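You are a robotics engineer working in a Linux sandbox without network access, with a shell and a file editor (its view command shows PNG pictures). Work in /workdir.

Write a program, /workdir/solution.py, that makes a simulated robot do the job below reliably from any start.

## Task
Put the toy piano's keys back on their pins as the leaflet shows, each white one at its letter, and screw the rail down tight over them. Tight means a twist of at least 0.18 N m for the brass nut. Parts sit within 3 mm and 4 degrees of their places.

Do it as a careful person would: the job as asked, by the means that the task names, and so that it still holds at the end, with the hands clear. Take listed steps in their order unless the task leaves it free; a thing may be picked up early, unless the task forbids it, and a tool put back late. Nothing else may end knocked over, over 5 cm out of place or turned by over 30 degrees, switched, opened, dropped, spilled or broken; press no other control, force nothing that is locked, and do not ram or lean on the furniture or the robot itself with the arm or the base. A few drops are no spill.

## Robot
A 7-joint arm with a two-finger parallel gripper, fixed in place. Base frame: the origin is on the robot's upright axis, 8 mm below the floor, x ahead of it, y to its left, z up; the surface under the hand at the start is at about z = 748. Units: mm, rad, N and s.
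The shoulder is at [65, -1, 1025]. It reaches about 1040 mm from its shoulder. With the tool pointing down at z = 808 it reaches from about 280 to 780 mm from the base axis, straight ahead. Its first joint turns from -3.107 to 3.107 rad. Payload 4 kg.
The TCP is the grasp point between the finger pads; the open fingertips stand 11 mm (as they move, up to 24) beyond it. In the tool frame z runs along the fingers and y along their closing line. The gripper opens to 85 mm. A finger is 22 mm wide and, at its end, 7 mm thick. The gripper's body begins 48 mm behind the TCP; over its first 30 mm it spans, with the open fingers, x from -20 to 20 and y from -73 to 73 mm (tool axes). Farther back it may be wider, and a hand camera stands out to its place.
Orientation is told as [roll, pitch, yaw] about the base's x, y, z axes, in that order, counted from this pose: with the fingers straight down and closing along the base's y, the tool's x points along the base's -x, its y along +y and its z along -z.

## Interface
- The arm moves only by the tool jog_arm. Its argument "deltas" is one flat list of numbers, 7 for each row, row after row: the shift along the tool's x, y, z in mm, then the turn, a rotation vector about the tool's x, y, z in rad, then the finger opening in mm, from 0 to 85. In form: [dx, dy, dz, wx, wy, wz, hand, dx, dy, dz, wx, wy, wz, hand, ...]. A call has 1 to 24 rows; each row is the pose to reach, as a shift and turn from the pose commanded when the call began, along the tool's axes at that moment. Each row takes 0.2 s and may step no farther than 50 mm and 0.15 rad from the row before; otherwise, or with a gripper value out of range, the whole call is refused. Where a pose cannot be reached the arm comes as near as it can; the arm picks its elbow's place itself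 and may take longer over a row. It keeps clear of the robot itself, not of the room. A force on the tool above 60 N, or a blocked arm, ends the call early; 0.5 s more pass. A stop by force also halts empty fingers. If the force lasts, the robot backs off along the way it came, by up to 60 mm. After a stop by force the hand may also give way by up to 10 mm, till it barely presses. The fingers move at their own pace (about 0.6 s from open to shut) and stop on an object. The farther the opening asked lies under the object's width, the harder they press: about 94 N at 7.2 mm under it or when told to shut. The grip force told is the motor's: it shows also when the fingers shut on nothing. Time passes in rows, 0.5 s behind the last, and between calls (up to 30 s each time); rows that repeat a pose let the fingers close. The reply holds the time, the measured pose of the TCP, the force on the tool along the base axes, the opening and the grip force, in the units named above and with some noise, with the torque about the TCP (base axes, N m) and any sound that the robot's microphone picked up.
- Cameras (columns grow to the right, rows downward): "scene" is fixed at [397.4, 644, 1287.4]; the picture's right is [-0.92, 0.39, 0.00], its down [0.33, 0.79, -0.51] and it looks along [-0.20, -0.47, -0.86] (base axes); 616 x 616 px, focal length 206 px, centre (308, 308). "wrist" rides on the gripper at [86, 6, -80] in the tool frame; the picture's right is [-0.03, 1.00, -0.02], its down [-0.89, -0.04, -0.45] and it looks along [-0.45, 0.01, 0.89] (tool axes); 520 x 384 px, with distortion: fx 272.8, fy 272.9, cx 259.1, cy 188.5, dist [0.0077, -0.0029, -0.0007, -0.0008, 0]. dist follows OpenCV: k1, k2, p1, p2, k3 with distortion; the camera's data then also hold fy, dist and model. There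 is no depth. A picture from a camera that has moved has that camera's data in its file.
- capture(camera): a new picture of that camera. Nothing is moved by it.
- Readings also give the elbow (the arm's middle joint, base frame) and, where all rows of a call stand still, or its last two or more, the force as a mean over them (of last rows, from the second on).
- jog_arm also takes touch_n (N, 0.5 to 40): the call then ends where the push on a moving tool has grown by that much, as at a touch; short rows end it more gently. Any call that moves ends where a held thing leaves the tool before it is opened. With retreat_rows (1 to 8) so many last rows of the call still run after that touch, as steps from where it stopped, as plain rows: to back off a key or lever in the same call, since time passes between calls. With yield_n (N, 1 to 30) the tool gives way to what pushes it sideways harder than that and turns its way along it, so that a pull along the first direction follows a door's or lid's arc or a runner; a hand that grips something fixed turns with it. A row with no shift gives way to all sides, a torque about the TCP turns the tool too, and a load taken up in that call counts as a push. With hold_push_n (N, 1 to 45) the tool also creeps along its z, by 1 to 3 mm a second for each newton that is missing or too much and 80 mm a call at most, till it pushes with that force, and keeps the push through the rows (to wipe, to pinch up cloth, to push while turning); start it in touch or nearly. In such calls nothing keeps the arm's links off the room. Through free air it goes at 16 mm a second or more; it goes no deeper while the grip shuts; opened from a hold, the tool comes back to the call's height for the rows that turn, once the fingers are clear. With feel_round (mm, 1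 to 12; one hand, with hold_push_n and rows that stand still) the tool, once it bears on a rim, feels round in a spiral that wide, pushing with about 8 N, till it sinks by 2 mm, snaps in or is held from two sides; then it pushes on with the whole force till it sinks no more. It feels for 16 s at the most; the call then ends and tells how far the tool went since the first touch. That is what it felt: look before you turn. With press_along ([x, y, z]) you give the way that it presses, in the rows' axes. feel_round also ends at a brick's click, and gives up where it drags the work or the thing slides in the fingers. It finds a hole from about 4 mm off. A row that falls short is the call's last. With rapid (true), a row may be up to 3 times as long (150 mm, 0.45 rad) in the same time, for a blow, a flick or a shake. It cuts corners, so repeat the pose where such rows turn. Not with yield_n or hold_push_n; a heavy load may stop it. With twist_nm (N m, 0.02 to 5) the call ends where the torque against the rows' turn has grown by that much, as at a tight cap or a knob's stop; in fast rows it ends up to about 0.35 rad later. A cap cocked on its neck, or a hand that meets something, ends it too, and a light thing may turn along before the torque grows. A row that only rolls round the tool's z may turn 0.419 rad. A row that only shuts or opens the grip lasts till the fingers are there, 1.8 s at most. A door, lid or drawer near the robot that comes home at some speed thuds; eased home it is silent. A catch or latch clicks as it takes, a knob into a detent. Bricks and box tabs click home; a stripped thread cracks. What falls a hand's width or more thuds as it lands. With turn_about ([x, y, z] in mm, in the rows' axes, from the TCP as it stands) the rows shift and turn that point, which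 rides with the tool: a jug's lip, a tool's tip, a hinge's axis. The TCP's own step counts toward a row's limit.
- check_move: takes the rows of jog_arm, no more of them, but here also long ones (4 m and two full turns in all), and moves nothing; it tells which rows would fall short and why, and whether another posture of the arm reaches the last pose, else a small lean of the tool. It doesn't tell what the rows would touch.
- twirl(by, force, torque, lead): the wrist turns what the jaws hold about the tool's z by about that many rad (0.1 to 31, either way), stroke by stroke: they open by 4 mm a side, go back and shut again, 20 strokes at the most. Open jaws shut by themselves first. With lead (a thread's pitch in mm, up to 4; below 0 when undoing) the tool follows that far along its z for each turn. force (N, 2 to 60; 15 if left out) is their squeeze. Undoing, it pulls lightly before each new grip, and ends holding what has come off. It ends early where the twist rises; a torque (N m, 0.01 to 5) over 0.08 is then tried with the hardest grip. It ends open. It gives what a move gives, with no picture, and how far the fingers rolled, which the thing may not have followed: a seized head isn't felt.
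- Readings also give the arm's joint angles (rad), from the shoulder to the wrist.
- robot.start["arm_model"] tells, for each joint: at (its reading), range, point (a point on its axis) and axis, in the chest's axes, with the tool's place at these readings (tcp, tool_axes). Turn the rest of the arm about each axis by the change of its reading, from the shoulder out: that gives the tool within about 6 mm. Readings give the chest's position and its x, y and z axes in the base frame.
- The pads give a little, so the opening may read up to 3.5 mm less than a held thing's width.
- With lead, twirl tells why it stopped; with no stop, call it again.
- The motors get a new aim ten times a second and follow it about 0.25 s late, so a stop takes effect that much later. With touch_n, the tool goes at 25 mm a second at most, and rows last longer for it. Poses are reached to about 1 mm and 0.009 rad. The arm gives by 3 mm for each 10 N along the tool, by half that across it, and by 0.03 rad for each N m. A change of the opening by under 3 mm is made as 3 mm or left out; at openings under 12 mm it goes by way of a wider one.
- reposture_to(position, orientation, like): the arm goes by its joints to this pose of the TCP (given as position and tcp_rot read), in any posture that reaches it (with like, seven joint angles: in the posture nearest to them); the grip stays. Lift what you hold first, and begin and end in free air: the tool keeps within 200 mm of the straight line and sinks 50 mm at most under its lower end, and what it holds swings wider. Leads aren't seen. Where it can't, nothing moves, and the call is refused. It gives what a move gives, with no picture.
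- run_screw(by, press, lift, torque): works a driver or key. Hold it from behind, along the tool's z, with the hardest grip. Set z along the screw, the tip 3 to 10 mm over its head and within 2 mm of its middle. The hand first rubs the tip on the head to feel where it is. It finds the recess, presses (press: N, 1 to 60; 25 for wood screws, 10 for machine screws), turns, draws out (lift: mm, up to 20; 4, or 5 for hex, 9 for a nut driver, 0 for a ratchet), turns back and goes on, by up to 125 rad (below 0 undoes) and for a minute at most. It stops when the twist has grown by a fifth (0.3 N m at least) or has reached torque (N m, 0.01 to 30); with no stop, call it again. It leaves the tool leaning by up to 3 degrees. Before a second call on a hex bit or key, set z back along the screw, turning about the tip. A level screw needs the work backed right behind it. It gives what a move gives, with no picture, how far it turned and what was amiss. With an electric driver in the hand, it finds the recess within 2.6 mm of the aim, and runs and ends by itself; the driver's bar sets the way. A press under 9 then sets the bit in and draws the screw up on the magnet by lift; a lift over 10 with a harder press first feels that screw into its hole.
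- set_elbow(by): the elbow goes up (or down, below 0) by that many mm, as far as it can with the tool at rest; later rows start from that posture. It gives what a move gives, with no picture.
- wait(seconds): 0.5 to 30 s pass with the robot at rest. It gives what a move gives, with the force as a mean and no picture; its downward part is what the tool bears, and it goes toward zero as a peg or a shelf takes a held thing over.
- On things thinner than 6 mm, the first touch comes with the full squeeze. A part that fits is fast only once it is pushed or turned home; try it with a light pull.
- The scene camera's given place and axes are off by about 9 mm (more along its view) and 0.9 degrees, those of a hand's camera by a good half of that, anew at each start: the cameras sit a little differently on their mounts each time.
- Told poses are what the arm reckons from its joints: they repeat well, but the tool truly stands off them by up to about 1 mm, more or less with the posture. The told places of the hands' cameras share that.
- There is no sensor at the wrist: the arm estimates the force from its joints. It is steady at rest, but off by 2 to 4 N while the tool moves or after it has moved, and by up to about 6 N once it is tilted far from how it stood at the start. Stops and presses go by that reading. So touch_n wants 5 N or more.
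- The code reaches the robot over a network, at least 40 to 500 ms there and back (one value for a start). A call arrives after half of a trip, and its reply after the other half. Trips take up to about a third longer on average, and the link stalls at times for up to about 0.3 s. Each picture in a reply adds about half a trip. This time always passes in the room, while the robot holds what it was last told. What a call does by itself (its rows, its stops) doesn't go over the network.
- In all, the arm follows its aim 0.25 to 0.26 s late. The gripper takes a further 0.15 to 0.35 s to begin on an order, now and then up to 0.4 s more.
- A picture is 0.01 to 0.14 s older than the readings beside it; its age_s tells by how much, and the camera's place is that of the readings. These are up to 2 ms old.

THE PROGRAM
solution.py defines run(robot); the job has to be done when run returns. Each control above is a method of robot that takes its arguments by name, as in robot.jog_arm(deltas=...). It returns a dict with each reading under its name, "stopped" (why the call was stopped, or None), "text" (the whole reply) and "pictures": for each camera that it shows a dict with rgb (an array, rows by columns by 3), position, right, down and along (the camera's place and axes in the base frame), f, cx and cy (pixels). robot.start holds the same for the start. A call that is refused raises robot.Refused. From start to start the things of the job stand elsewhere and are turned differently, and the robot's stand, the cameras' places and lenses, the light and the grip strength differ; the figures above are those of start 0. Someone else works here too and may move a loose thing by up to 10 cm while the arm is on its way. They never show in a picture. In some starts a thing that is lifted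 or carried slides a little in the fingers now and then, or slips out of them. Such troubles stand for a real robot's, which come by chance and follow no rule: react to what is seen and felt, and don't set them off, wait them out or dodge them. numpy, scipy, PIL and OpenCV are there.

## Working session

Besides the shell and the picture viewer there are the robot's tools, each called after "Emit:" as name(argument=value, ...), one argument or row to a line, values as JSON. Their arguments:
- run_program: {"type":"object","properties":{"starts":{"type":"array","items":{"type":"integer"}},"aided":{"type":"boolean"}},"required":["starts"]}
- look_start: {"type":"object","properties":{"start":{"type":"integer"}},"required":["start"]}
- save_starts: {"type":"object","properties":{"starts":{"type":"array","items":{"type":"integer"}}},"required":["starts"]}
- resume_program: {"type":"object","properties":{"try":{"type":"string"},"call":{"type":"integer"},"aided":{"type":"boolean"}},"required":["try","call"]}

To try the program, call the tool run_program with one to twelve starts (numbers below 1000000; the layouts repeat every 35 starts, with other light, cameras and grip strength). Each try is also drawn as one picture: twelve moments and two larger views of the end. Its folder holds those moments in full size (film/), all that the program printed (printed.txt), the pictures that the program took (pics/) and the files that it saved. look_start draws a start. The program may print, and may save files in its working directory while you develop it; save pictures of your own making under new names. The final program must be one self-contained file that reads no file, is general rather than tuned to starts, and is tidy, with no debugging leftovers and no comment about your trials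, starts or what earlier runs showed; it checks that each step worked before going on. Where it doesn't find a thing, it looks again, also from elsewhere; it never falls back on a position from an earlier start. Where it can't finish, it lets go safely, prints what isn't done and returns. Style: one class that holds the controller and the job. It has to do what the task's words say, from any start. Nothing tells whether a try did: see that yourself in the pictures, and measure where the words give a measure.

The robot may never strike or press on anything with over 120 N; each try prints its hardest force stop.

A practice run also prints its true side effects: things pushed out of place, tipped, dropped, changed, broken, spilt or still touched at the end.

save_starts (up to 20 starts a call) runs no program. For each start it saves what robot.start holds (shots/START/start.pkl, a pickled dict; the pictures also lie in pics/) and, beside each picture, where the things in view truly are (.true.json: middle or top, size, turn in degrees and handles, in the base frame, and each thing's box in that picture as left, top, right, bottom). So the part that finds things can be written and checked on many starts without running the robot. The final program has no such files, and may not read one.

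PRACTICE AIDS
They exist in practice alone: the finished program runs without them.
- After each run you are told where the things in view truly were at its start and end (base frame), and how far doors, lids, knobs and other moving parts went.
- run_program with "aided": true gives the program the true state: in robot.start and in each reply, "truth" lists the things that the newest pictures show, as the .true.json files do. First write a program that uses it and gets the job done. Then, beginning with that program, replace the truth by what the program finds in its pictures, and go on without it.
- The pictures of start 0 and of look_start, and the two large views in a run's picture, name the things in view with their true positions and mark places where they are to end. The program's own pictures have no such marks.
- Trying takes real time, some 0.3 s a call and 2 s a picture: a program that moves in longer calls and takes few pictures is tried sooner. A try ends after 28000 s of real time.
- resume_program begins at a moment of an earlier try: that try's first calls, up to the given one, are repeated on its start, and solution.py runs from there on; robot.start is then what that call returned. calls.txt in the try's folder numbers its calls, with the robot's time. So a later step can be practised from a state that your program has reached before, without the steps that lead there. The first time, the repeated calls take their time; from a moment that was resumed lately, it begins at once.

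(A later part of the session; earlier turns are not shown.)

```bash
class PianoJob:
    """Drives the arm and its cameras through the leaflet's steps."""

    def __init__(self, robot):
        self.robot = robot
        self.read(robot.start)
        self.aim = self.tool
        self.opening = min(85.0, self.reply["opening"])
        self.shoulder = np.array(self.reply["chest position"]) + (60, 0, 0)
        self.bracket = inverse(self.tool) @ make_view(self.picture("wrist")).told
        self.mount = np.eye(4)
        self.case = frame((TABLE_GUESS + 42) * Z)
        self.size = SIZE_GUESS
        self.piano = CASE
        self.board = None
        self.parts = []
        self.held = None
        self.lost = None
        self.todo = list(SEATS)

    def run(self):
        try:
            self.find_case()
            self.survey()
            while self.todo:
                self.install(self.todo[0])
                self.todo.pop(0)
        except (Unfinished, Setback, self.robot.Refused) as trouble:
            print(f"Stopped: {trouble}. Not done: {', '.join(seat.name for seat in self.todo)}.")
            if self.held:
                self.put_down(raised(self.aim, -self.lowest(self.aim) + self.level(-BED_HEIGHT - MAT_HEIGHT)))
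        self.move(raised(self.aim, max(0, self.level(130) - self.lowest(self.aim))))

    def install(self, seat):
        """Brings a part to its seat, beginning again after each setback."""
        for _ in range(10):
            try:
                if self.held:
                    self.lay_aside()
                self.pick(self.find(seat.kind))
                self.insert(seat)
                break
            except Setback as setback:
                print(f"{seat.name}: {setback}")
        else:
            raise Unfinished(f"the {seat.name} can't be put in")
        if seat.kind == "nut":
            self.tighten(seat)
        self.piano = joined(self.piano, SHAPES[seat.kind], seat.pose)

    # ------------------------------------------------------------ the room

    def level(self, height):
        """The base frame's z at a height over the key bed."""
        return self.case[2, 3] + height * self.size

    def place_of(self, seat):
        return self.case @ frame(seat.pose[:3, 3] * self.size, seat.pose[:3, :3])

    def off_piano(self, point):
        """How far a point lies outside the piano, seen from above."""
        x, y, _ = carry(inverse(self.case), point) / self.size
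        return max(abs(x) - 119, y - 92, -130 - y)

    def ground(self):
        table = [[(-2000, -2000, -200), (2000, 2000, -(BED_HEIGHT + MAT_HEIGHT) * self.size)]]
        return [(self.case, np.array(table))] + ([self.board] if self.board else [])

    def leaflet(self):
        """The room behind the piano in which the leaflet stands."""
        return self.case @ frame((0, 120, -28), -0.42 * X), np.array([[(-270, 0, 0), (270, 200, 330)]])

    def obstacles(self, but=None):
        pins = [[(-89, -2, 0), (85, 2, PIN_TOP)],
                *([(x - 3, STUD_Y - 3, 0), (x + 3, STUD_Y + 3, STUD_TOP)] for x in (-STUD_X, STUD_X))]
        return [(self.case, np.r_[self.piano.boxes, pins] * self.size), self.leaflet(),
                *((part.pose, part.boxes) for part in self.parts if part is not but)]

    def lowest(self, tool):
        """The height of the lowest point of the hand and its load at a pose."""
        points = hand_skin(round(self.opening))
        if self.held:
            points = np.r_[points, carry(self.held.pose, SHAPES[self.held.kind].skin * self.size)]
        return carry(tool, points)[:, 2].min()

    # ------------------------------------------------------------ moving

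    def read(self, reply):
        self.reply = reply
        self.tool = frame(reply["position"], Rotation.from_euler("xyz", reply["tcp_rot"]).as_matrix() @ DOWN)
        return reply

    def is_at(self, pose, distance=3.0, angle=0.03):
        off = inverse(pose) @ self.tool
        return norm(off[:3, 3]) < distance and norm(turn_of(off)) < angle

    def follow(self, poses, **options):
        """Leads the tool through poses, one row each.  Returns why it stopped, or None."""
        for first in range(0, len(poses), 24):
            rows = poses[first:first + 24]
            steps = [inverse(self.aim) @ pose for pose in rows]
            deltas = [float(v) for step in steps for v in (*step[:3, 3], *turn_of(step), self.opening)]
            stopped = self.read(self.robot.jog_arm(deltas=deltas, **options))["stopped"]
            # The commanded pose isn't told, so it is reckoned from the rows and the readings.
            off = inverse(rows[-1]) @ self.tool
            self.aim = frame(rows[-1][:3, 3], turn_of(rows[-1])) @ frame(off[:3, 3] / 2, turn_of(off) / 2)
            if self.held and self.reply["opening"] < self.held.width - 3:
                self.lost, self.held = self.tool[:3, 3], None
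            if stopped or not self.is_at(rows[-1]):
                self.aim = self.tool
                return stopped or "short"
        return None

    def twist(self, pose):
        """How far the wrist is turned from the middle of its range at a pose."""
        wrist = carry(pose, -310 * Z) - self.shoulder
        upright = frame(turn=unit(np.cross(Z, pose[:3, 2])) * np.arccos(min(1, -pose[2, 2]))) @ pose
        return wrap(heading(upright[:, 0]) - heading(wrist))

    def path(self, goal, stride):
        """Rows straight to a pose, turning the way round that the wrist allows."""
        start, shift = self.aim, goal[:3, 3] - self.aim[:3, 3]
        before, joint = self.twist(start), self.reply["joint angles"][6]
        if abs(before) > 1.5 and abs(joint) > 1.5 and before * joint < 0:
            before -= np.sign(before) * 2 * np.pi
        axis = np.cross(start[:3, 2], goal[:3, 2])
        lean = unit(axis) * np.arctan2(norm(axis), start[:3, 2] @ goal[:3, 2])
        spin = turn_of(inverse(frame(turn=lean) @ start) @ goal)[2]
        after = before - spin + wrap(self.twist(goal) - before + spin)
        if abs(after) > max(np.pi + 0.15, abs(before) + 0.1):
            spin += np.sign(after) * 2 * np.pi
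        count = int(max(norm(shift) / stride, np.hypot(spin, norm(lean)) / 0.13)) + 1
        shares = np.arange(1, count + 1) / count
        if count > 2 and stride > 20:
            shares = np.r_[shares - 0.5 / count, 1]
        return [frame(start[:3, 3] + u * shift, u * lean) @ frame(turn=start[:3, :3]) @ frame(turn=u * spin * Z)
                for u in shares]

    def move(self, goal, opening=None, stride=45.0, rest=0, **options):
        """Goes straight to a pose.  Returns why it stopped, or None."""
        if opening is not None:
            self.opening = opening
        holding, poses = self.held, self.path(goal, stride)
        stopped = self.follow(poses + poses[-1:] * rest, **options)
        if holding and not self.held:
            raise Setback("it slipped out of the fingers")
        return stopped

    def travel(self, goal, opening=None):
        """Goes to a pose in free air, by way of a height at which nothing is in the way."""
        if not self.is_at(goal, 20, 0.2):
            rise = self.level(STUD_TOP) + 12 - self.lowest(self.aim)
            if rise > 2:
                self.move(raised(self.aim, rise))
            over = raised(goal, max(0, self.level(STUD_TOP) + 12 - self.lowest(goal)))
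            if self.move(over, opening, rest=1) and self.move(over, rest=1):
                self.unwind(over)
        if not self.is_at(goal, 1.5, 0.015) or opening not in (None, self.opening):
            self.move(goal, opening, rest=1)

    def unwind(self, goal):
        """Reaches a pose by changing the arm's posture, where a straight move fell short."""
        self.move(raised(self.aim, max(0, self.level(170) - self.lowest(self.aim))))
        over = self.within_reach(raised(goal, max(0, self.level(170) - self.lowest(goal))), goal[:3, 3])
        like = [heading(over[:3, 3] - self.shoulder), 0.6, 0, 1.5, 0, 1.0, np.clip(self.twist(over), -2.9, 2.9)]
        angles = Rotation.from_matrix(over[:3, :3] @ DOWN).as_euler("xyz")
        print('unwind', self.reply["joint angles"], like)  #DBG
        try:
            self.read(self.robot.reposture_to(position=over[:3, 3].tolist(), orientation=angles.tolist(),
                                              like=[float(angle) for angle in like]))
        except self.robot.Refused as refusal:
            print(f"No other posture: {refusal}")
        self.aim = self.tool
        self.move(goal, rest=1)

    def within_reach(self, pose, pivot):
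        """The pose, leaning about the pivot as far as the arm's length asks for."""
        outward = unit((pivot - self.shoulder) * (1, 1, 0))
        for _ in range(40):
            span = norm(carry(pose, [-310 * Z, -390 * Z]) - self.shoulder)
            if span.min() > 270 and span.max() < 722:
                break
            pose = swung(pose, pivot, 0.02 * np.sign(span[0] - 500) * np.cross(outward, Z))
        return pose

    def grip(self, opening):
        self.move(self.aim, opening, rest=1)

    def feel(self, goal):
        """Goes slowly to a pose.  Returns how far short of it something stopped the tool."""
        for _ in range(2):
            calm = np.array(self.reply["force"])
            if not self.move(goal, stride=5, touch_n=TOUCH) or norm(self.reply["force"] - calm) > 0.6 * TOUCH:
                break
        return norm(self.tool[:3, 3] - goal[:3, 3])

    # ------------------------------------------------------------ looking

    def picture(self, camera):
        return self.robot.capture(camera=camera)["pictures"][camera]

    def snap(self):
        view = make_view(self.picture("wrist"))
        view.pose = view.told @ self.mount
        view.tool = view.told @ inverse(self.bracket)
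        view.blinds = [(view.tool, grown(hand_boxes(self.reply["opening"])[:-1], 1.0))]
        return view

    def look(self, target, distance, yaw, slant=0.0):
        """A picture of target from the side yaw, slant off the vertical."""
        camera = self.bracket @ self.mount
        sight = camera[:3, :3] @ unit(np.array([0, -0.12, 1]))
        lean = -np.arctan2(sight[0], sight[2]) - slant
        pose = frame(target, yaw * Z) @ frame(turn=np.pi * X) @ frame(turn=lean * Y)
        return self.look_from(self.within_reach(pose @ frame(-distance * sight - camera[:3, 3]), target))

    def look_from(self, pose, opening=None):
        while self.board and hand_room(pose, 85, [self.leaflet()]) < 10:
            pose = frame(-10 * self.case[:3, 1]) @ pose
        self.travel(pose, opening)
        return self.snap()

    def find_case(self):
        """Finds the case and calibrates the hand camera on it."""
        height = self.case[2, 3]
        guess, _ = spot_case(make_view(self.picture("scene")), (200, 0, height), 750, self.size)
        spots = [guess[:3, 3]] + [np.array([560 * np.cos(a), 560 * np.sin(a), height]) for a in (0.8, 0, -0.8, 1.5)]
        for spot in spots:
            for _ in range(2):
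                view = self.look(spot, 420, heading(spot))
                case, score = spot_case(view, spot, 400, self.size)
                spot, off = case[:3, 3], norm(case[:3, 3] - spot)
                if score < 0.1 or off < 90:
                    break
            if score > 0.2 and self.measure_case(view, raised(case, -12)):
                return
        raise Unfinished("the piano is not to be seen")

    def measure_case(self, overview, guess):
        case, share = align_case(overview, CASE, guess, self.size)
        if share < 0.65:
            return False
        views, poses = [overview], [case]
        back = heading(case[:, 1])
        for distance, side, slant in ((240, 1.5, 0.6), (230, 1.1, -0.1), (230, -1.1, -0.1), (240, -1.5, 0.6),
                                      (215, 0, 0.35)):
            view = self.look(carry(case, (0, -30, 0)), distance, back + side, slant)
            pose, share = align_case(view, CASE, case, self.size)
            if share > 0.7:
                views.append(view)
                poses.append(pose)
        if len(views) < 5:
            return False
        *result, share = calibrate(views, poses, self.size, self.mount)
        print('calib', len(views), round(share, 2), round(result[1], 3), result[0][:3,3], result[2][:3,3], turn_of(result[2])*1000)  #DBG
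        if share > 0.8:
            self.case, self.size, self.mount = result
        return share > 0.8

    def track_case(self, view, blinds):
        """The piano's pose in a close picture.  It is followed if it has shifted."""
        case, share = fit_pose([view], self.piano, self.case, self.size, (2, 2, 0.1, 2e-4, 2e-4, 0.01),
                               (5, 3, 2, 1.5), blinds)
        print('   case', show(inverse(self.case) @ case), round(share, 2))  #DBG
        if share < 0.6:
            for slant in (0, 0.3):
                view = self.look(self.case[:3, 3], 380, heading(self.case[:, 1]), slant)
                guess, _ = spot_case(view, self.case[:3, 3] + 12 * Z, 350, self.size)
                case, share = align_case(view, self.piano, raised(guess, -12), self.size)
                if share > 0.6:
                    break
            else:
                raise Unfinished("the piano is no longer to be seen")
        self.case = frame((*case[:2, 3], self.case[2, 3]), heading(case[:, 0]) * Z)

    def survey(self):
        """Looks round the piano for the loose parts and the outline of the mat."""
        views = [self.look(carry(self.case, (x, y, 0)), 330, heading(self.case[:, 1])) for x, y in SURVEY[:-1]]
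        self.board = find_board(views, raised(self.case, -BED_HEIGHT * self.size), self.size)
        for view in views:
            self.observe(view)
        print('board', show(inverse(self.case) @ self.board[0]), self.board[1][0, 1], sorted((p.kind, round(float(p.score), 2)) for p in self.parts))  #DBG

    def observe(self, view):
        """Brings what is known of the loose parts up to date with a picture."""
        kept = []
        for part in self.parts:
            blinds = self.obstacles(but=part)
            if norm(part.middle - view.pose[:3, 3]) > 420 or share_in_sight(view, part, self.size, blinds) < 0.8:
                kept.append(part)
                continue
            part = fit_part([view], part.kind, part.pose, self.size, (4, 4, 2, 0.04, 0.04, 0.04), blinds=blinds)
            if part.score > 0.66:
                kept.append(self.settled(part))

        def wanted(point):
            sure = [part for part in kept if part.view is view and part.score > 0.85]
            return self.off_piano(point) > 0 and self.is_vacant(point, sure)

        fresh = upright_parts(view, self.level(-5), self.size, wanted)
        self.parts = weeded(kept + [self.settled(part) for part in fresh if part.score > 0.7], self.size, view)

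    def is_vacant(self, point, parts):
        """Whether a point lies in the working area, and on none of the parts."""
        x, y, _ = carry(inverse(self.case), point)
        return (abs(x) < 600 and -330 < y < (160 if abs(x) < 200 else 260)
                and room(point[None], [(part.pose, part.boxes) for part in parts]) > 5)

    def settled(self, part):
        """The part, moved along the line of sight so that it rests on the ground, if it nearly does."""
        gap = room(carry(raised(part.pose, 10), SHAPES[part.kind].skin * self.size), self.ground()) - 10
        ray = part.middle - part.view.pose[:3, 3]
        if not -7 < gap < 4:
            return part
        return make_part(part.kind, frame(-gap * ray / ray[2]) @ part.pose, self.size, part.score, part.view)

    def known(self, kind):
        return [part for part in self.parts if part.kind == kind]

    def find(self, kind):
        """The loose part of a kind that is to be taken next."""
        needed = sum(seat.kind == kind for seat in self.todo)
        if self.lost is not None:
            spot, self.lost = np.r_[self.lost[:2], self.level(0)], None
            for side in (0, 1.3):
                if len(self.known(kind)) < needed:
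                    self.search(kind, needed, [spot], side)
        for side in (0, 1.3, -1.3):
            if not self.known(kind):
                self.search(kind, 1, [carry(self.case, (x, y, 0)) for x, y in SURVEY + [(0, 0)]], side)
        if not self.known(kind):
            raise Unfinished(f"a part ({kind}) is not to be found")
        return min(self.known(kind), key=lambda part: self.best_grip(part).cost - 10 * part.score
                   - 100 * (self.off_piano(part.middle) < 0))

    def search(self, kind, count, spots, side):
        """Looks at the spots till count parts of a kind are known, however they lie."""
        views = []
        for spot in spots:
            views.append(self.look(spot, 300, heading(self.case[:, 1]) + side))
            self.observe(views[-1])
            if len(self.known(kind)) >= count:
                return
        guesses = [part for view in views for part in self.guesses(view, kind, lambda point: True)]
        for guess in weeded(guesses, self.size)[:4]:
            self.examine(guess)
            if len(self.known(kind)) >= count:
                return

    def guesses(self, view, kind, near):
        """Where a picture may show a part of a kind that isn't known yet, on the ground or the piano."""
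        parts = []
        for height, low, high in ((-13, 0, 1000), (22, -1000, 30)):
            parts += tumbled_parts(view, kind, self.level(height), self.size, lambda point: near(point)
                                   and low < self.off_piano(point) < high and self.is_vacant(point, self.parts))
        return sorted(filter(self.is_possible, parts), key=lambda part: -part.score)

    def is_possible(self, part, slack=8):
        """Whether a part lies neither deep in the ground nor in anything else."""
        points = carry(part.pose, SHAPES[part.kind].skin[::5] * self.size)
        seated = [make_part(seat.kind, self.place_of(seat), self.size) for seat in SEATS[:-len(self.todo)]]
        return room(points, self.ground()) > -slack and not any(clash(part, other, self.size)
                                                                for other in self.parts + seated)

    def examine(self, guess):
        """Looks at a guessed part from two sides and takes note of it if both pictures agree."""
        outward = unit((guess.middle - self.shoulder) * (1, 1, 0))
        along = outward if guess.kind == "nut" else unit(guess.pose[:3, 1] * (1, 1, 0))
        across = np.cross(along, Z) * np.sign(along @ outward)
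        over = grip_pose(guess.middle + 110 * Z, across, -Z, 85) @ frame(-20 * X)
        views = [self.look_from(self.within_reach(frame(side * across) @ over, guess.middle), 85) for side in (-85, 85)]
        parts = []
        for view, other in (views, views[::-1]):
            guesses = self.guesses(view, guess.kind, lambda point: norm((point - guess.middle)[:2]) < 50)
            parts += [triangulated(part, other, self.size) for part in guesses[:12]]
        best = max((part for part in parts if self.is_possible(part, 3)), key=lambda part: part.score, default=None)
        print('examine', guess.kind, guess.middle, round(guess.score, 2), best and (round(best.score, 2), best.middle, best.pose[2, :3]))  #DBG
        if best and best.score > 0.68:
            self.parts.append(best)

    # ------------------------------------------------------------ picking up

    def holds(self, part):
        """The ways to hold a part as it lies, in its own frame: (cost, point, closing, approach, width)."""
        up, kind = part.pose[2, :3], part.kind
        stem, head = SHAPES[kind].boxes[[0, -1]]
        if kind == "nut":
            axis = Z if up[2] > 0 else -Z
            if abs(up[2]) > 0.95:
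                return [(cost, NUT_HEIGHT / 2 * Z - depth * axis, np.array([np.cos(a), np.sin(a), 0]), -axis, 26)
                        for a in np.arange(24) * np.pi / 12 for cost, depth in ((0, 3), (2, -1.5))]
            closing = unit(np.cross(up, Z))
            return [(share, NUT_HEIGHT / 2 * Z + height * up, side * closing, -unit(axis + share * up), 26)
                    for side in (1, -1) for share in (0, 0.5, 1, 2) for height in (-2, 2)]
        if kind == "rail":
            stations = [(0.03 * abs(y - 20), y) for y in (20, 5, 35, -15, 55, -35)]
        elif kind == "black":
            stations = [(0, -29), (0.2, -23), (0.2, -36), (0.5, -44), (1, -52), (3, -62), (4, 10), (4, 24), (5, 36)]
        else:
            stations = [(0, -37), (0.2, -29), (0.3, -46), (0.6, -22), (1.5, -76), (4, -8), (4, 8), (4.5, 24),
                        (4.5, -92), (6, -106), (6, 36)]
        holds = []
        for cost, y in stations:
            left, right = (head if kind in WHITES and y < SHOULDER else stem)[:, 0]
            if abs(up[0]) < 0.75:
                face = Z * np.sign(up[2])
                height = KEY_HEIGHT / 2 + 2.5 * face[2] * (kind != "rail")
                holds += [(cost + 2 * share + 4 * (side < 0), ((left + right) / 2, y, height), side * face[2] * X,
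                           -unit(face + share * up), right - left)
                          for side in (1, -1) for share in ((0,) if abs(up[1]) < 0.2 else (0, 1))]
                if kind == "black" and y < -20 and up[2] > 0:
                    holds.append((cost + 6, (0, y, KEY_HEIGHT + 2.5), X, -Z, 11.4))
            elif kind != "black":
                x = right - 6 if up[0] > 0 else left + 6
                cost = 0.03 * abs(y + 76) + 3 * (y > SHOULDER) if kind in WHITES else cost
                holds += [(cost, (x, y, KEY_HEIGHT / 2), side * Z, -np.sign(up[0]) * X, KEY_HEIGHT) for side in (1, -1)]
            elif y < -20:
                holds += [(cost + 6, (0, y, SHARP_HEIGHT / 2), side * Z, -up, SHARP_HEIGHT) for side in (1, -1)]
        if kind == "black" and abs(up[0]) >= 0.75:
            corner = np.array([np.sign(up[0]), 0, 1])
            holds += [(0, (2 * corner[0], -35, 24.2), side * Y, -unit(corner), 52) for side in (1, -1)]
        return holds

    def best_grip(self, part):
        """The tool's pose and opening for taking a part, with the most room and the least trouble."""
        obstacles = [(pose, boxes) for pose, boxes in self.obstacles(but=part) + self.ground()
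                     if box_distance(part.middle[None], pose, boxes)[0] < 200]
        grips = []
        for cost, point, closing, approach, width in self.holds(part):
            point, width = np.multiply(point, self.size), width * self.size
            square = part.pose @ grip_pose(point, closing, approach, width)
            tool = self.within_reach(square, carry(part.pose, point))
            lean = norm(tool[:3, 2] - square[:3, 2])
            cost += 8 * lean + 60 * max(0, 0.68 + tool[2, 2])
            cost += abs(self.twist(tool)) * (0.5 if part.kind == "nut" else 0.1)
            grips.append(SimpleNamespace(tool=tool @ frame(5 * lean * Z), square=square, width=width, cost=cost))
        best = None
        for grip in sorted(grips, key=lambda grip: grip.cost):
            for penalty, play in ((0, 16), (0.7, 10), (2, 6)):
                if best and grip.cost + penalty > best.cost:
                    break
                free = hand_room(grip.tool, grip.width + play, obstacles)
                cost = grip.cost + penalty + 1.5 * max(0, 3 - free) + 15 * (free < 0.5)
                if best is None or cost < best.cost:
                    best = SimpleNamespace(**{**vars(grip), "cost": cost}, opening=grip.width + play, free=free)
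        return best

    def facing(self, part):
        """The rail with its frame turned so that the wrist need not twist far; other parts as they are."""
        if part.kind == "rail" and (part.middle - self.shoulder) @ part.pose[:3, 1] < 0:
            part.pose = part.pose @ frame(turn=np.pi * Z)
        return part

    def close_in(self, part):
        """Goes over a part and looks at it there.  Returns the part as seen, and how to take it."""
        for _ in range(4):
            grip = self.best_grip(self.facing(part))
            view = self.look_from(grip.tool @ frame(-80 * Z), grip.opening + 10)
            self.observe(view)
            near = [other for other in self.known(part.kind) if norm(other.middle - part.middle) < 130]
            if not near:
                self.lost = part.middle
                raise Setback("it is no longer where it was")
            before, part = part, min(near, key=lambda other: norm(other.middle - part.middle))
            if norm(part.middle - before.middle) < 12:
                break
        if part.kind == "rail" and part.pose[:3, 1] @ before.pose[:3, 1] < 0:
            part.pose = part.pose @ frame(turn=np.pi * Z)
        return part, self.best_grip(part)

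    def pick(self, part):
        part, grip = self.close_in(part)
        print(part.kind, 'pick', round(part.score, 2), show(inverse(self.case) @ part.pose)[:3], part.pose[2, :2], 'cost', round(grip.cost, 1), 'free', round(grip.free, 1), (inverse(part.pose) @ grip.tool)[:3, 3], 't', self.reply['clock'])  #DBG
        ready = grip.tool @ frame(-26 * Z)
        if not self.is_at(grip.tool @ frame(-80 * Z), 15, 0.15):
            self.travel(grip.tool @ frame(-80 * Z), grip.opening)
        self.move(ready, grip.opening, stride=20, rest=1)
        if not self.is_at(ready, 4, 0.06) or self.feel(grip.tool) > 2.5:
            self.move(self.aim @ frame(-50 * Z))
            raise Setback("the fingers didn't get round it")
        self.grip(grip.width - 6.5)
        if not -3.5 < self.reply["opening"] - grip.width < 2.5:
            self.grip(grip.opening)
            self.move(self.aim @ frame(-50 * Z))
            raise Setback("the fingers didn't close on it")
        self.parts = [other for other in self.parts if other is not part]
        pitch = turn_of(inverse(grip.square) @ grip.tool)[1]
        square = grip.square @ swung(np.eye(4), tip_reach(grip.width) * Z, pitch * Y)
        self.held = SimpleNamespace(kind=part.kind, pose=inverse(square) @ part.pose, width=self.reply["opening"])
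        self.move(raised(self.aim, 35), stride=18)

    # ------------------------------------------------------------ putting down

    def check_hold(self):
        """Takes a picture and measures in it how the part sits in the fingers."""
        view, held = self.snap(), self.held
        blinds = [(self.case, self.piano.boxes * self.size)]
        best = fit_part([view], held.kind, view.tool @ held.pose, self.size, (2, 3, 2, 0.04, 0.03, 0.03),
                        (6, 4, 3, 2, 1.5), blinds)
        if best.score < 0.8:
            shifts = lattice(0.7 * view.tool[:3, 0], 0.25 * view.tool[:3, 2], 32)[::3]
            for pitch in np.arange(-0.7, 0.71, 0.07):
                pose = view.tool @ swung(held.pose, (tip_reach(held.width) - 3) * Z, pitch * Y)
                pose = best_shift(view, SHAPES[held.kind], pose, self.size, shifts)
                part = fit_part([view], held.kind, pose, self.size, (2, 3, 3, 0.06, 0.03, 0.03), blinds=blinds)
                best = part if part.score > best.score + 0.02 else best
        print('   held', show(inverse(held.pose) @ inverse(view.tool) @ best.pose), round(best.score, 2))  #DBG
        if best.score < 0.6:
            raise Setback("it doesn't sit in the fingers as it should")
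        held.pose = inverse(view.tool) @ best.pose
        return best

    def put_down(self, goal):
        """Lowers the held part to a pose of the tool, or till it touches, and lets go."""
        held, self.held = self.held, None
        self.feel(goal)
        self.release(held)

    def release(self, held):
        self.held, self.lost = None, self.tool[:3, 3]
        self.grip(held.width + 6)
        self.move(self.aim @ frame(-55 * Z), stride=20, rest=1)

    def lay_aside(self):
        """Sets the held part down on a free spot of the mat, as nearly upright as the hand can."""
        held, shape = self.held, SHAPES[self.held.kind]
        tool = inverse(held.pose)
        if held.kind == "nut" and tool[2, 2] > 0:
            held.pose = held.pose @ frame(NUT_HEIGHT * self.size * Z, np.pi * X)
            tool = inverse(held.pose)
        if tool[2, 2] > 0.5:
            lean = frame(turn=(np.pi - 1.0) * Y)
        else:
            excess = max(0, np.arccos(np.clip(-tool[2, 2], -1, 1)) - 1.0)
            lean = frame(turn=excess * unit(np.cross(Z, tool[:3, 2])))
        skin = shape.skin[::3] * self.size
        lean = frame(-carry(lean, shape.middle * self.size) * (1, 1, 0) - carry(lean, skin)[:, 2].min() * Z) @ lean
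        mat, ((_, corner),) = self.board
        obstacles, options = self.obstacles(), []
        for x in np.arange(-corner[0] + 45, corner[0] - 44, 20):
            for y in np.arange(-corner[1] + 45, corner[1] - 44, 20):
                for yaw in np.arange(8) * np.pi / 4:
                    pose = mat @ frame((x, y, 0), yaw * Z) @ lean
                    goal, points = pose @ tool, carry(pose, skin)
                    if self.off_piano(goal[:3, 3]) < 20 or (np.abs(carry(inverse(mat), points)[:, :2]) > corner[:2] - 15).any():
                        continue
                    cost = norm(goal[:3, 3] - self.tool[:3, 3]) / 100 + 1.5 * abs(self.twist(goal))
                    options.append((cost + 50 * (self.within_reach(goal, goal[:3, 3]) is not goal), goal, points))
        best = (np.inf, None)
        for cost, goal, points in sorted(options, key=lambda option: option[0]):
            if cost < best[0]:
                cost += max(0, 28 - room(points, obstacles))
            if cost < best[0]:
                best = min(best, (cost + 3 * max(0, 8 - hand_room(goal, held.width + 6, obstacles)), goal),
                           key=lambda option: option[0])
        print('lay aside', round(best[0], 1), show(inverse(self.case) @ best[1] @ held.pose))  #DBG
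        self.travel(raised(best[1], 30))
        self.put_down(best[1])

    def tool_for(self, seat):
        """The tool's pose at which the held part is in its seat."""
        place, tool = self.place_of(seat), inverse(self.held.pose)
        if seat.kind == "nut":
            place = place @ frame(turn=(np.pi / 2 - heading(tool[:, 0])) * Z)
        if seat.kind == "rail" and place[:3, 1] @ (self.tool @ self.held.pose)[:3, 1] < 0:
            place = place @ frame(turn=np.pi * Z)
        return place @ tool

    def release_height(self, seat):
        """How far over its seat the part has to be let go, for the fingers to stay clear."""
        goal = self.tool_for(seat)
        camera_at_hole = seat.kind in ("nut", "rail") or self.held.pose[0, 1] > 0
        if goal[2, 2] < -0.95 and camera_at_hole:
            for height in np.arange(0.5, 11):
                if hand_room(raised(goal, height), self.held.width + 6, self.obstacles()[:1]) > 0.8:
                    return height
        raise Setback("it has to be taken another way")

    def line_up(self, seat):
        """Brings the held part just over its pin or studs, going by pictures that show both."""
        entry = seat.entry * self.size
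        self.release_height(seat)
        self.travel(raised(self.tool_for(seat), entry + 16))
        for attempt in range(4):
            part = self.check_hold()
            self.track_case(part.view, [(part.pose, grown(part.boxes, 1.0))])
            self.release_height(seat)
            over = raised(self.tool_for(seat), entry + 4)
            if attempt > 0 and self.is_at(over, 2.5, 0.025):
                break
            self.travel(over)
        holes = carry(self.held.pose, np.array([-Y, Y]) * STUD_X * self.size * (seat.kind == "rail"))
        for _ in range(4):
            if norm((carry(self.tool, holes) - carry(over, holes))[:, :2]).max() < 0.6:
                break
            self.move(over)

    def insert(self, seat):
        """Lowers the held part over its pin or studs, lets go, and sees that it sits there."""
        # A nut only slides over the stud's plain end; the other parts go all the way down.
        stop = 6.5 * (seat.kind == "nut")
        for nudge in ((0, 0), (0, 0), (1, 0), (-1, 0), (0, 1), (0, -1)):
            self.line_up(seat)
            place = self.tool_for(seat) @ self.held.pose
            low = max(self.release_height(seat), stop)
            shift = frame(self.case[:3, :2] @ nudge)
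            if any(nudge):
                self.move(shift @ self.aim)
            short = self.feel(shift @ raised(self.tool_for(seat), low))
            try:
                off = inverse(place) @ self.check_hold().pose
            except Setback:
                self.move(raised(self.aim, 40), stride=10)
                raise
            print('   down', round(short, 1), low, show(off), self.reply['force'])  #DBG
            if norm(off[:2, 3]) < 3 and off[2, 3] < low + 4 and norm(off[2, :2]) < 0.1:
                break
            self.move(raised(self.aim, seat.entry + 6 - low - short), stride=10)
        else:
            raise Setback("it doesn't go on")
        self.release(self.held)
        if self.height_over(seat) > stop + 2.2 and seat.kind != "nut":
            self.press_home(seat)
        self.lost = None

    def height_over(self, seat):
        """How far the highest end of a part stands over its seat, by a new picture."""
        view, place = self.snap(), self.place_of(seat)
        blinds = [(self.case, self.piano.boxes * self.size)]
        fits = [fit_part([view], seat.kind, raised(place, height), self.size, (0.3, 0.3, 3, 0.04, 0.02, 0.01),
                         (3, 2, 1.5), blinds) for height in (0, 3, 6, 9)]
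        part = max(fits, key=lambda fit: fit.score)
        off = inverse(place) @ part.pose
        print('   seated', show(off), round(part.score, 2))  #DBG
        if part.score < 0.6 or norm(off[:2, 3]) > 3:
            raise Setback("it isn't in its place")
        return carry(off, part.boxes[0] * Y)[:, 2].max()

    def press_home(self, seat):
        """Presses a part that stands too high down with the shut fingers."""
        height = (SHARP_HEIGHT if seat.kind == "black" else KEY_HEIGHT) * self.size
        for y in {"rail": (-80, 80, 0), "black": (-20, -45)}.get(seat.kind, (-17, -85)):
            goal = self.place_of(seat) @ grip_pose(np.array([0, y * self.size, height]), X, -Z, 0)
            self.travel(raised(goal, 25), 0.0)
            self.feel(raised(goal, -6))
            print('   press', (self.tool - goal)[2, 3], self.reply['force'])  #DBG
        self.move(raised(goal, 50), 20.0, rest=2)
        if self.height_over(seat) > 2.8:
            raise Setback("it doesn't go all the way down")

    def tighten(self, seat):
        """Runs a nut down its stud till the twist shows that it is tight on the rail."""
        width = 2 * NUT_RADIUS * self.size
        for _ in range(3):
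            height = max(0.0, self.height_over(seat))
            goal = self.place_of(seat) @ grip_pose((height + 4) * Z, X, -Z, width)
            self.travel(raised(goal, 20), width + 8)
            self.feel(goal)
            for _ in range(6):
                stopped = self.read(self.robot.twirl(by=31, torque=TIGHT, lead=THREAD))["stopped"]
                self.aim, self.opening = self.tool, self.reply["opening"]
                print('   twirl', stopped, self.reply.get('fingers rolled'), show(inverse(self.place_of(seat)) @ self.tool)[:3])  #DBG
                if stopped:
                    break
            self.move(raised(self.aim, 30), stride=15)
            self.travel(raised(goal, 55))
            if stopped and "torque asked" in stopped and self.height_over(seat) < 2:
                return
        raise Unfinished(f"the {seat.name} doesn't get tight")


def run(robot):
    PianoJob(robot).run()
E
python3 - <<'E'
p='/workdir/src/a_geom.py'; s=open(p).read()
s=s.replace('''def grown(''','''def room(points, bodies):
    """The least distance from the points to bodies, which are pairs of a pose and boxes."""
    return min((box_distance(points, pose, boxes).min() for pose, boxes in bodies), default=np.inf)


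def grown(''')
s=s.replace('''def grip_pose(''','''def hand_room(tool, opening, bodies):
    return room(carry(tool, hand_skin(round(opening))), bodies)


def grip_pose(''')
open(p,'w').write(s)
p='/workdir/src/b_vision.py'; s=open(p).read()
s=s.replace("def align_case(view, pose, size):","def align_case(view, shape, pose, size):").replace("best_shift(view, CASE, pose","best_shift(view, shape, pose").replace("fit_pose([view], CASE, shifted","fit_pose([view], shape, shifted")
s=s.replace("if best[1] > 0.9:","if best[1] > 0.87:")
s+='''

def find_board(views, plane, size):
    """The board under the piano, as a pose and a box, from the blue of its mat."""
    step, votes = 4.0, 0
    for view in views:
        colours, seen, points = plan_view(view, plane, (480, 300), step)
        r, _, b = np.moveaxis(np.log(cv2.blur(colours, (3, 3)) + 8), -1, 0)
        votes = votes + seen * np.where(b - r > 0.12, 2, -1)
    x, y, _ = np.moveaxis(carry(inverse(plane), points), -1, 0)
    blue = ndimage.binary_opening((votes > 0) | (np.abs(x) < 135) & (np.abs(y + 30) < 100), np.ones((3, 3)))
    labels, _ = ndimage.label(blue)
    mat = labels == labels[len(y) // 2, len(y[0]) // 2]
    middle, sides, angle = cv2.minAreaRect(np.c_[x[mat], y[mat]].astype(np.float32))
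    half = np.array(sides) / 2 + MAT_RIM * size
    return plane @ frame((*middle, 0), np.radians(angle) * Z), np.array([[(*-half, -40), (*half, 0)]])
'''
open(p,'w').write(s)
p='/workdir/src/a_geom.py'; s=open(p).read()
s=s.replace("BED_HEIGHT, MAT_HEIGHT = 19.2, 9.2","BED_HEIGHT, MAT_HEIGHT, MAT_RIM = 19.2, 9.2, 14.0")
open(p,'w').write(s)
p='/workdir/src/c_parts.py'; s=open(p).read()
s=s[:s.index('def overlap')]+'''def clash(part, other, size):
    """Whether two parts claim the same room."""
    points = carry(part.pose, SHAPES[part.kind].skin[::5] * size)
    return norm(part.middle - other.middle) < 10 or np.mean(box_distance(points, other.pose, other.boxes) < -1.5) > 0.06


def weeded(parts, size, newest=None):
    """The parts without those that stand where a likelier one does, or one that the newest view shows."""
    kept = []
    for part in sorted(parts, key=lambda part: -part.score - 0.1 * (part.view is newest)):
        if not any(clash(part, other, size) for other in kept):
            kept.append(part)
    return kept
'''
open(p,'w').write(s)
p='/workdir/src/z_debug.py'; s=open(p).read()
s=s.replace("class Spy:","def show(p): return np.r_[p[:3, 3], np.degrees(turn_of(p))].round(1)\ndef experiment(job): job.run()\nclass Spy:")
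s=s.replace("('mount', 'case', 'size', 'bracket')}","('mount', 'case', 'size', 'bracket', 'board')}")
open(p,'w').write(s)
E
cat >> tmp/lib.py <<'E'
def show(p): return np.r_[p[:3, 3], np.degrees(turn_of(p))].round(1)
def mkjob(st):
    j=PianoJob.__new__(PianoJob); j.board=None; j.__dict__.update(vars(st)); j.shoulder=np.array([60,0,1025.]); j.piano=CASE; j.parts=[]; j.held=None; j.lost=None; j.todo=list(SEATS); j.opening=85; return j
E
cat > tmp/t3.py <<'E'
exec(open('tmp/lib.py').read())
ALL=pickle.load(open('tmp/all.pkl','rb')); ims=[]
for n in [int(a) for a in sys.argv[1:]] or ALL:
    if n==21: continue
    V,_=load(f'007_start{n}'); st=SimpleNamespace(**ALL[n][0]); T=ALL[n][1]; j=mkjob(st); t0=time.time()
    for v in V[8:14]: v.pose=v.told@st.mount
    j.board=find_board(V[8:14],raised(j.case,-BED_HEIGHT*j.size),j.size)
    for v in V[8:14]: j.observe(v)
    ims+= [dboxes(V[11],*j.board,1)]
    got=set(); E=[]
    print(n,show(inverse(j.case)@j.board[0]),j.board[1][0,1].round(),round(time.time()-t0,1))
    for p in j.parts:
        d=[norm(p.middle-t['centre']) for k,t in T]; i=np.argmin(d)
        if d[i]<8 and T[i][0]==p.kind: got.add(i); E.append(p.middle-T[i][1]['centre'])
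        else: print('   FP',p.kind,round(p.score,2),T[i][0],d[i])
    print('   err',np.mean(E,0),np.abs(E).max(0))
    for i in set(range(16))-got:
        k,t=T[i]; t0=time.time()
        G=weeded([p for v in V[8:14] for p in j.guesses(v,k,lambda p:True)],j.size)[:5]
        print('   miss',k,t['tilt'],[(round(float(g.score),2),int(norm(g.middle-t['centre'])),g.pose[2,:3]) for g in G],round(time.time()-t0,1))
mont(ims,4,.9)
E
export OMP_NUM_THREADS=1; python3 tmp/t3.py
```

```text
1 [ -0.  -52.  -18.9   0.    0.    0. ] [350. 170.   0.] 2.9
   err [-0.16  0.52 -0.22] [1.49 1.78 1.28]
4 [ -0.  -52.  -18.9   0.    0.    0. ] [346. 170.   0.] 2.4
   err [ 0.74  0.28 -0.28] [1.96 2.98 2.32]
6 [ -1.9 -52.1 -18.6   0.    0.    1.1] [351. 172.   0.] 2.5
   FP nut 0.89 nut 10.471376548776567
   err [-0.25 -0.11  1.05] [3.06 2.42 4.92]
   miss nut 0 [(0.95, 505, array([0.18, 0.76, 0.62])), (0.89, 509, array([-0.02,  1.  , -0.06])), (0.87, 202, array([0.03, 0.82, 0.58])), (0.87, 468, array([-0.01,  0.98,  0.2 ])), (0.87, 225, array([-0.01,  1.  ,  0.1 ]))] 22.7
8 [  0.6 -52.2 -18.4   0.    0.    0.5] [350. 169.   0.] 2.8
   err [ 0.07  0.8  -0.03] [0.73 2.17 4.06]
9 [ -0.  -52.  -18.6   0.    0.    0. ] [346. 166.   0.] 4.6
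   FP black 0.8 black 83.34522123468915
   err [-0.17  0.01  0.08] [0.68 1.3  0.76]
11 [ -0.  -52.  -18.2   0.    0.    0. ] [349. 169.   0.] 2.3
   err [0.16 0.17 0.03] [1.02 1.22 1.33]
14 [ -0.  -52.  -18.8   0.    0.    0. ] [346. 166.   0.] 3.8
   FP black 0.78 black 76.48896671119735
   err [-0.31 -0.39 -0.17] [2.44 1.99 3.46]
16 [  0. -52. -19.   0.   0.  90.] [170. 350.   0.] 3.7
   FP rail 0.7 B 89.4202338212584
   err [ 0.43  0.44 -0.25] [1.12 2.24 1.18]
   miss nut 46 [(0.92, 398, array([-0.01,  1.  , -0.06])), (0.92, 613, array([0.01, 1.  , 0.08])), (0.92, 324, array([ 0.  ,  1.  , -0.01])), (0.9, 333, array([0.07, 0.8 , 0.6 ])), (0.9, 50, array([ 0.03,  0.95, -0.31]))] 21.9
24 [ -0.  -52.  -18.2   0.    0.   90. ] [169. 349.   0.] 10.6
   err [ 0.42  0.14 -0.4 ] [1.22 0.76 0.94]
32 [  0.  -51.2 -18.2   0.    0.    0.6] [351. 172.   0.] 2.5
   err [ 0.14  0.81 -0.5 ] [1.06 2.75 1.29]
   miss A 90 [(0.78, 4, array([ 0.93, -0.02,  0.38])), (0.77, 231, array([ 0.96, -0.01, -0.27])), (0.76, 410, array([-0.94,  0.34,  0.05])), (0.74, 732, array([ 0.94, -0.23,  0.25])), (0.71, 422, array([-0.97, -0.22,  0.05]))] 26.2
   miss nut 0 [(0.96, 3, array([0.02, 0.16, 0.99])), (0.9, 194, array([-0.02,  0.88,  0.47])), (0.9, 238, array([0.  , 0.99, 0.13])), (0.88, 176, array([-0.03,  0.95, -0.31])), (0.87, 240, array([-0.  ,  1.  , -0.06]))] 15.7
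33 [ -2.  -52.  -18.2   0.    0.    0. ] [351. 169.   0.] 5.0
   err [-0.6  -0.32 -0.22] [2.03 1.16 0.82]
```

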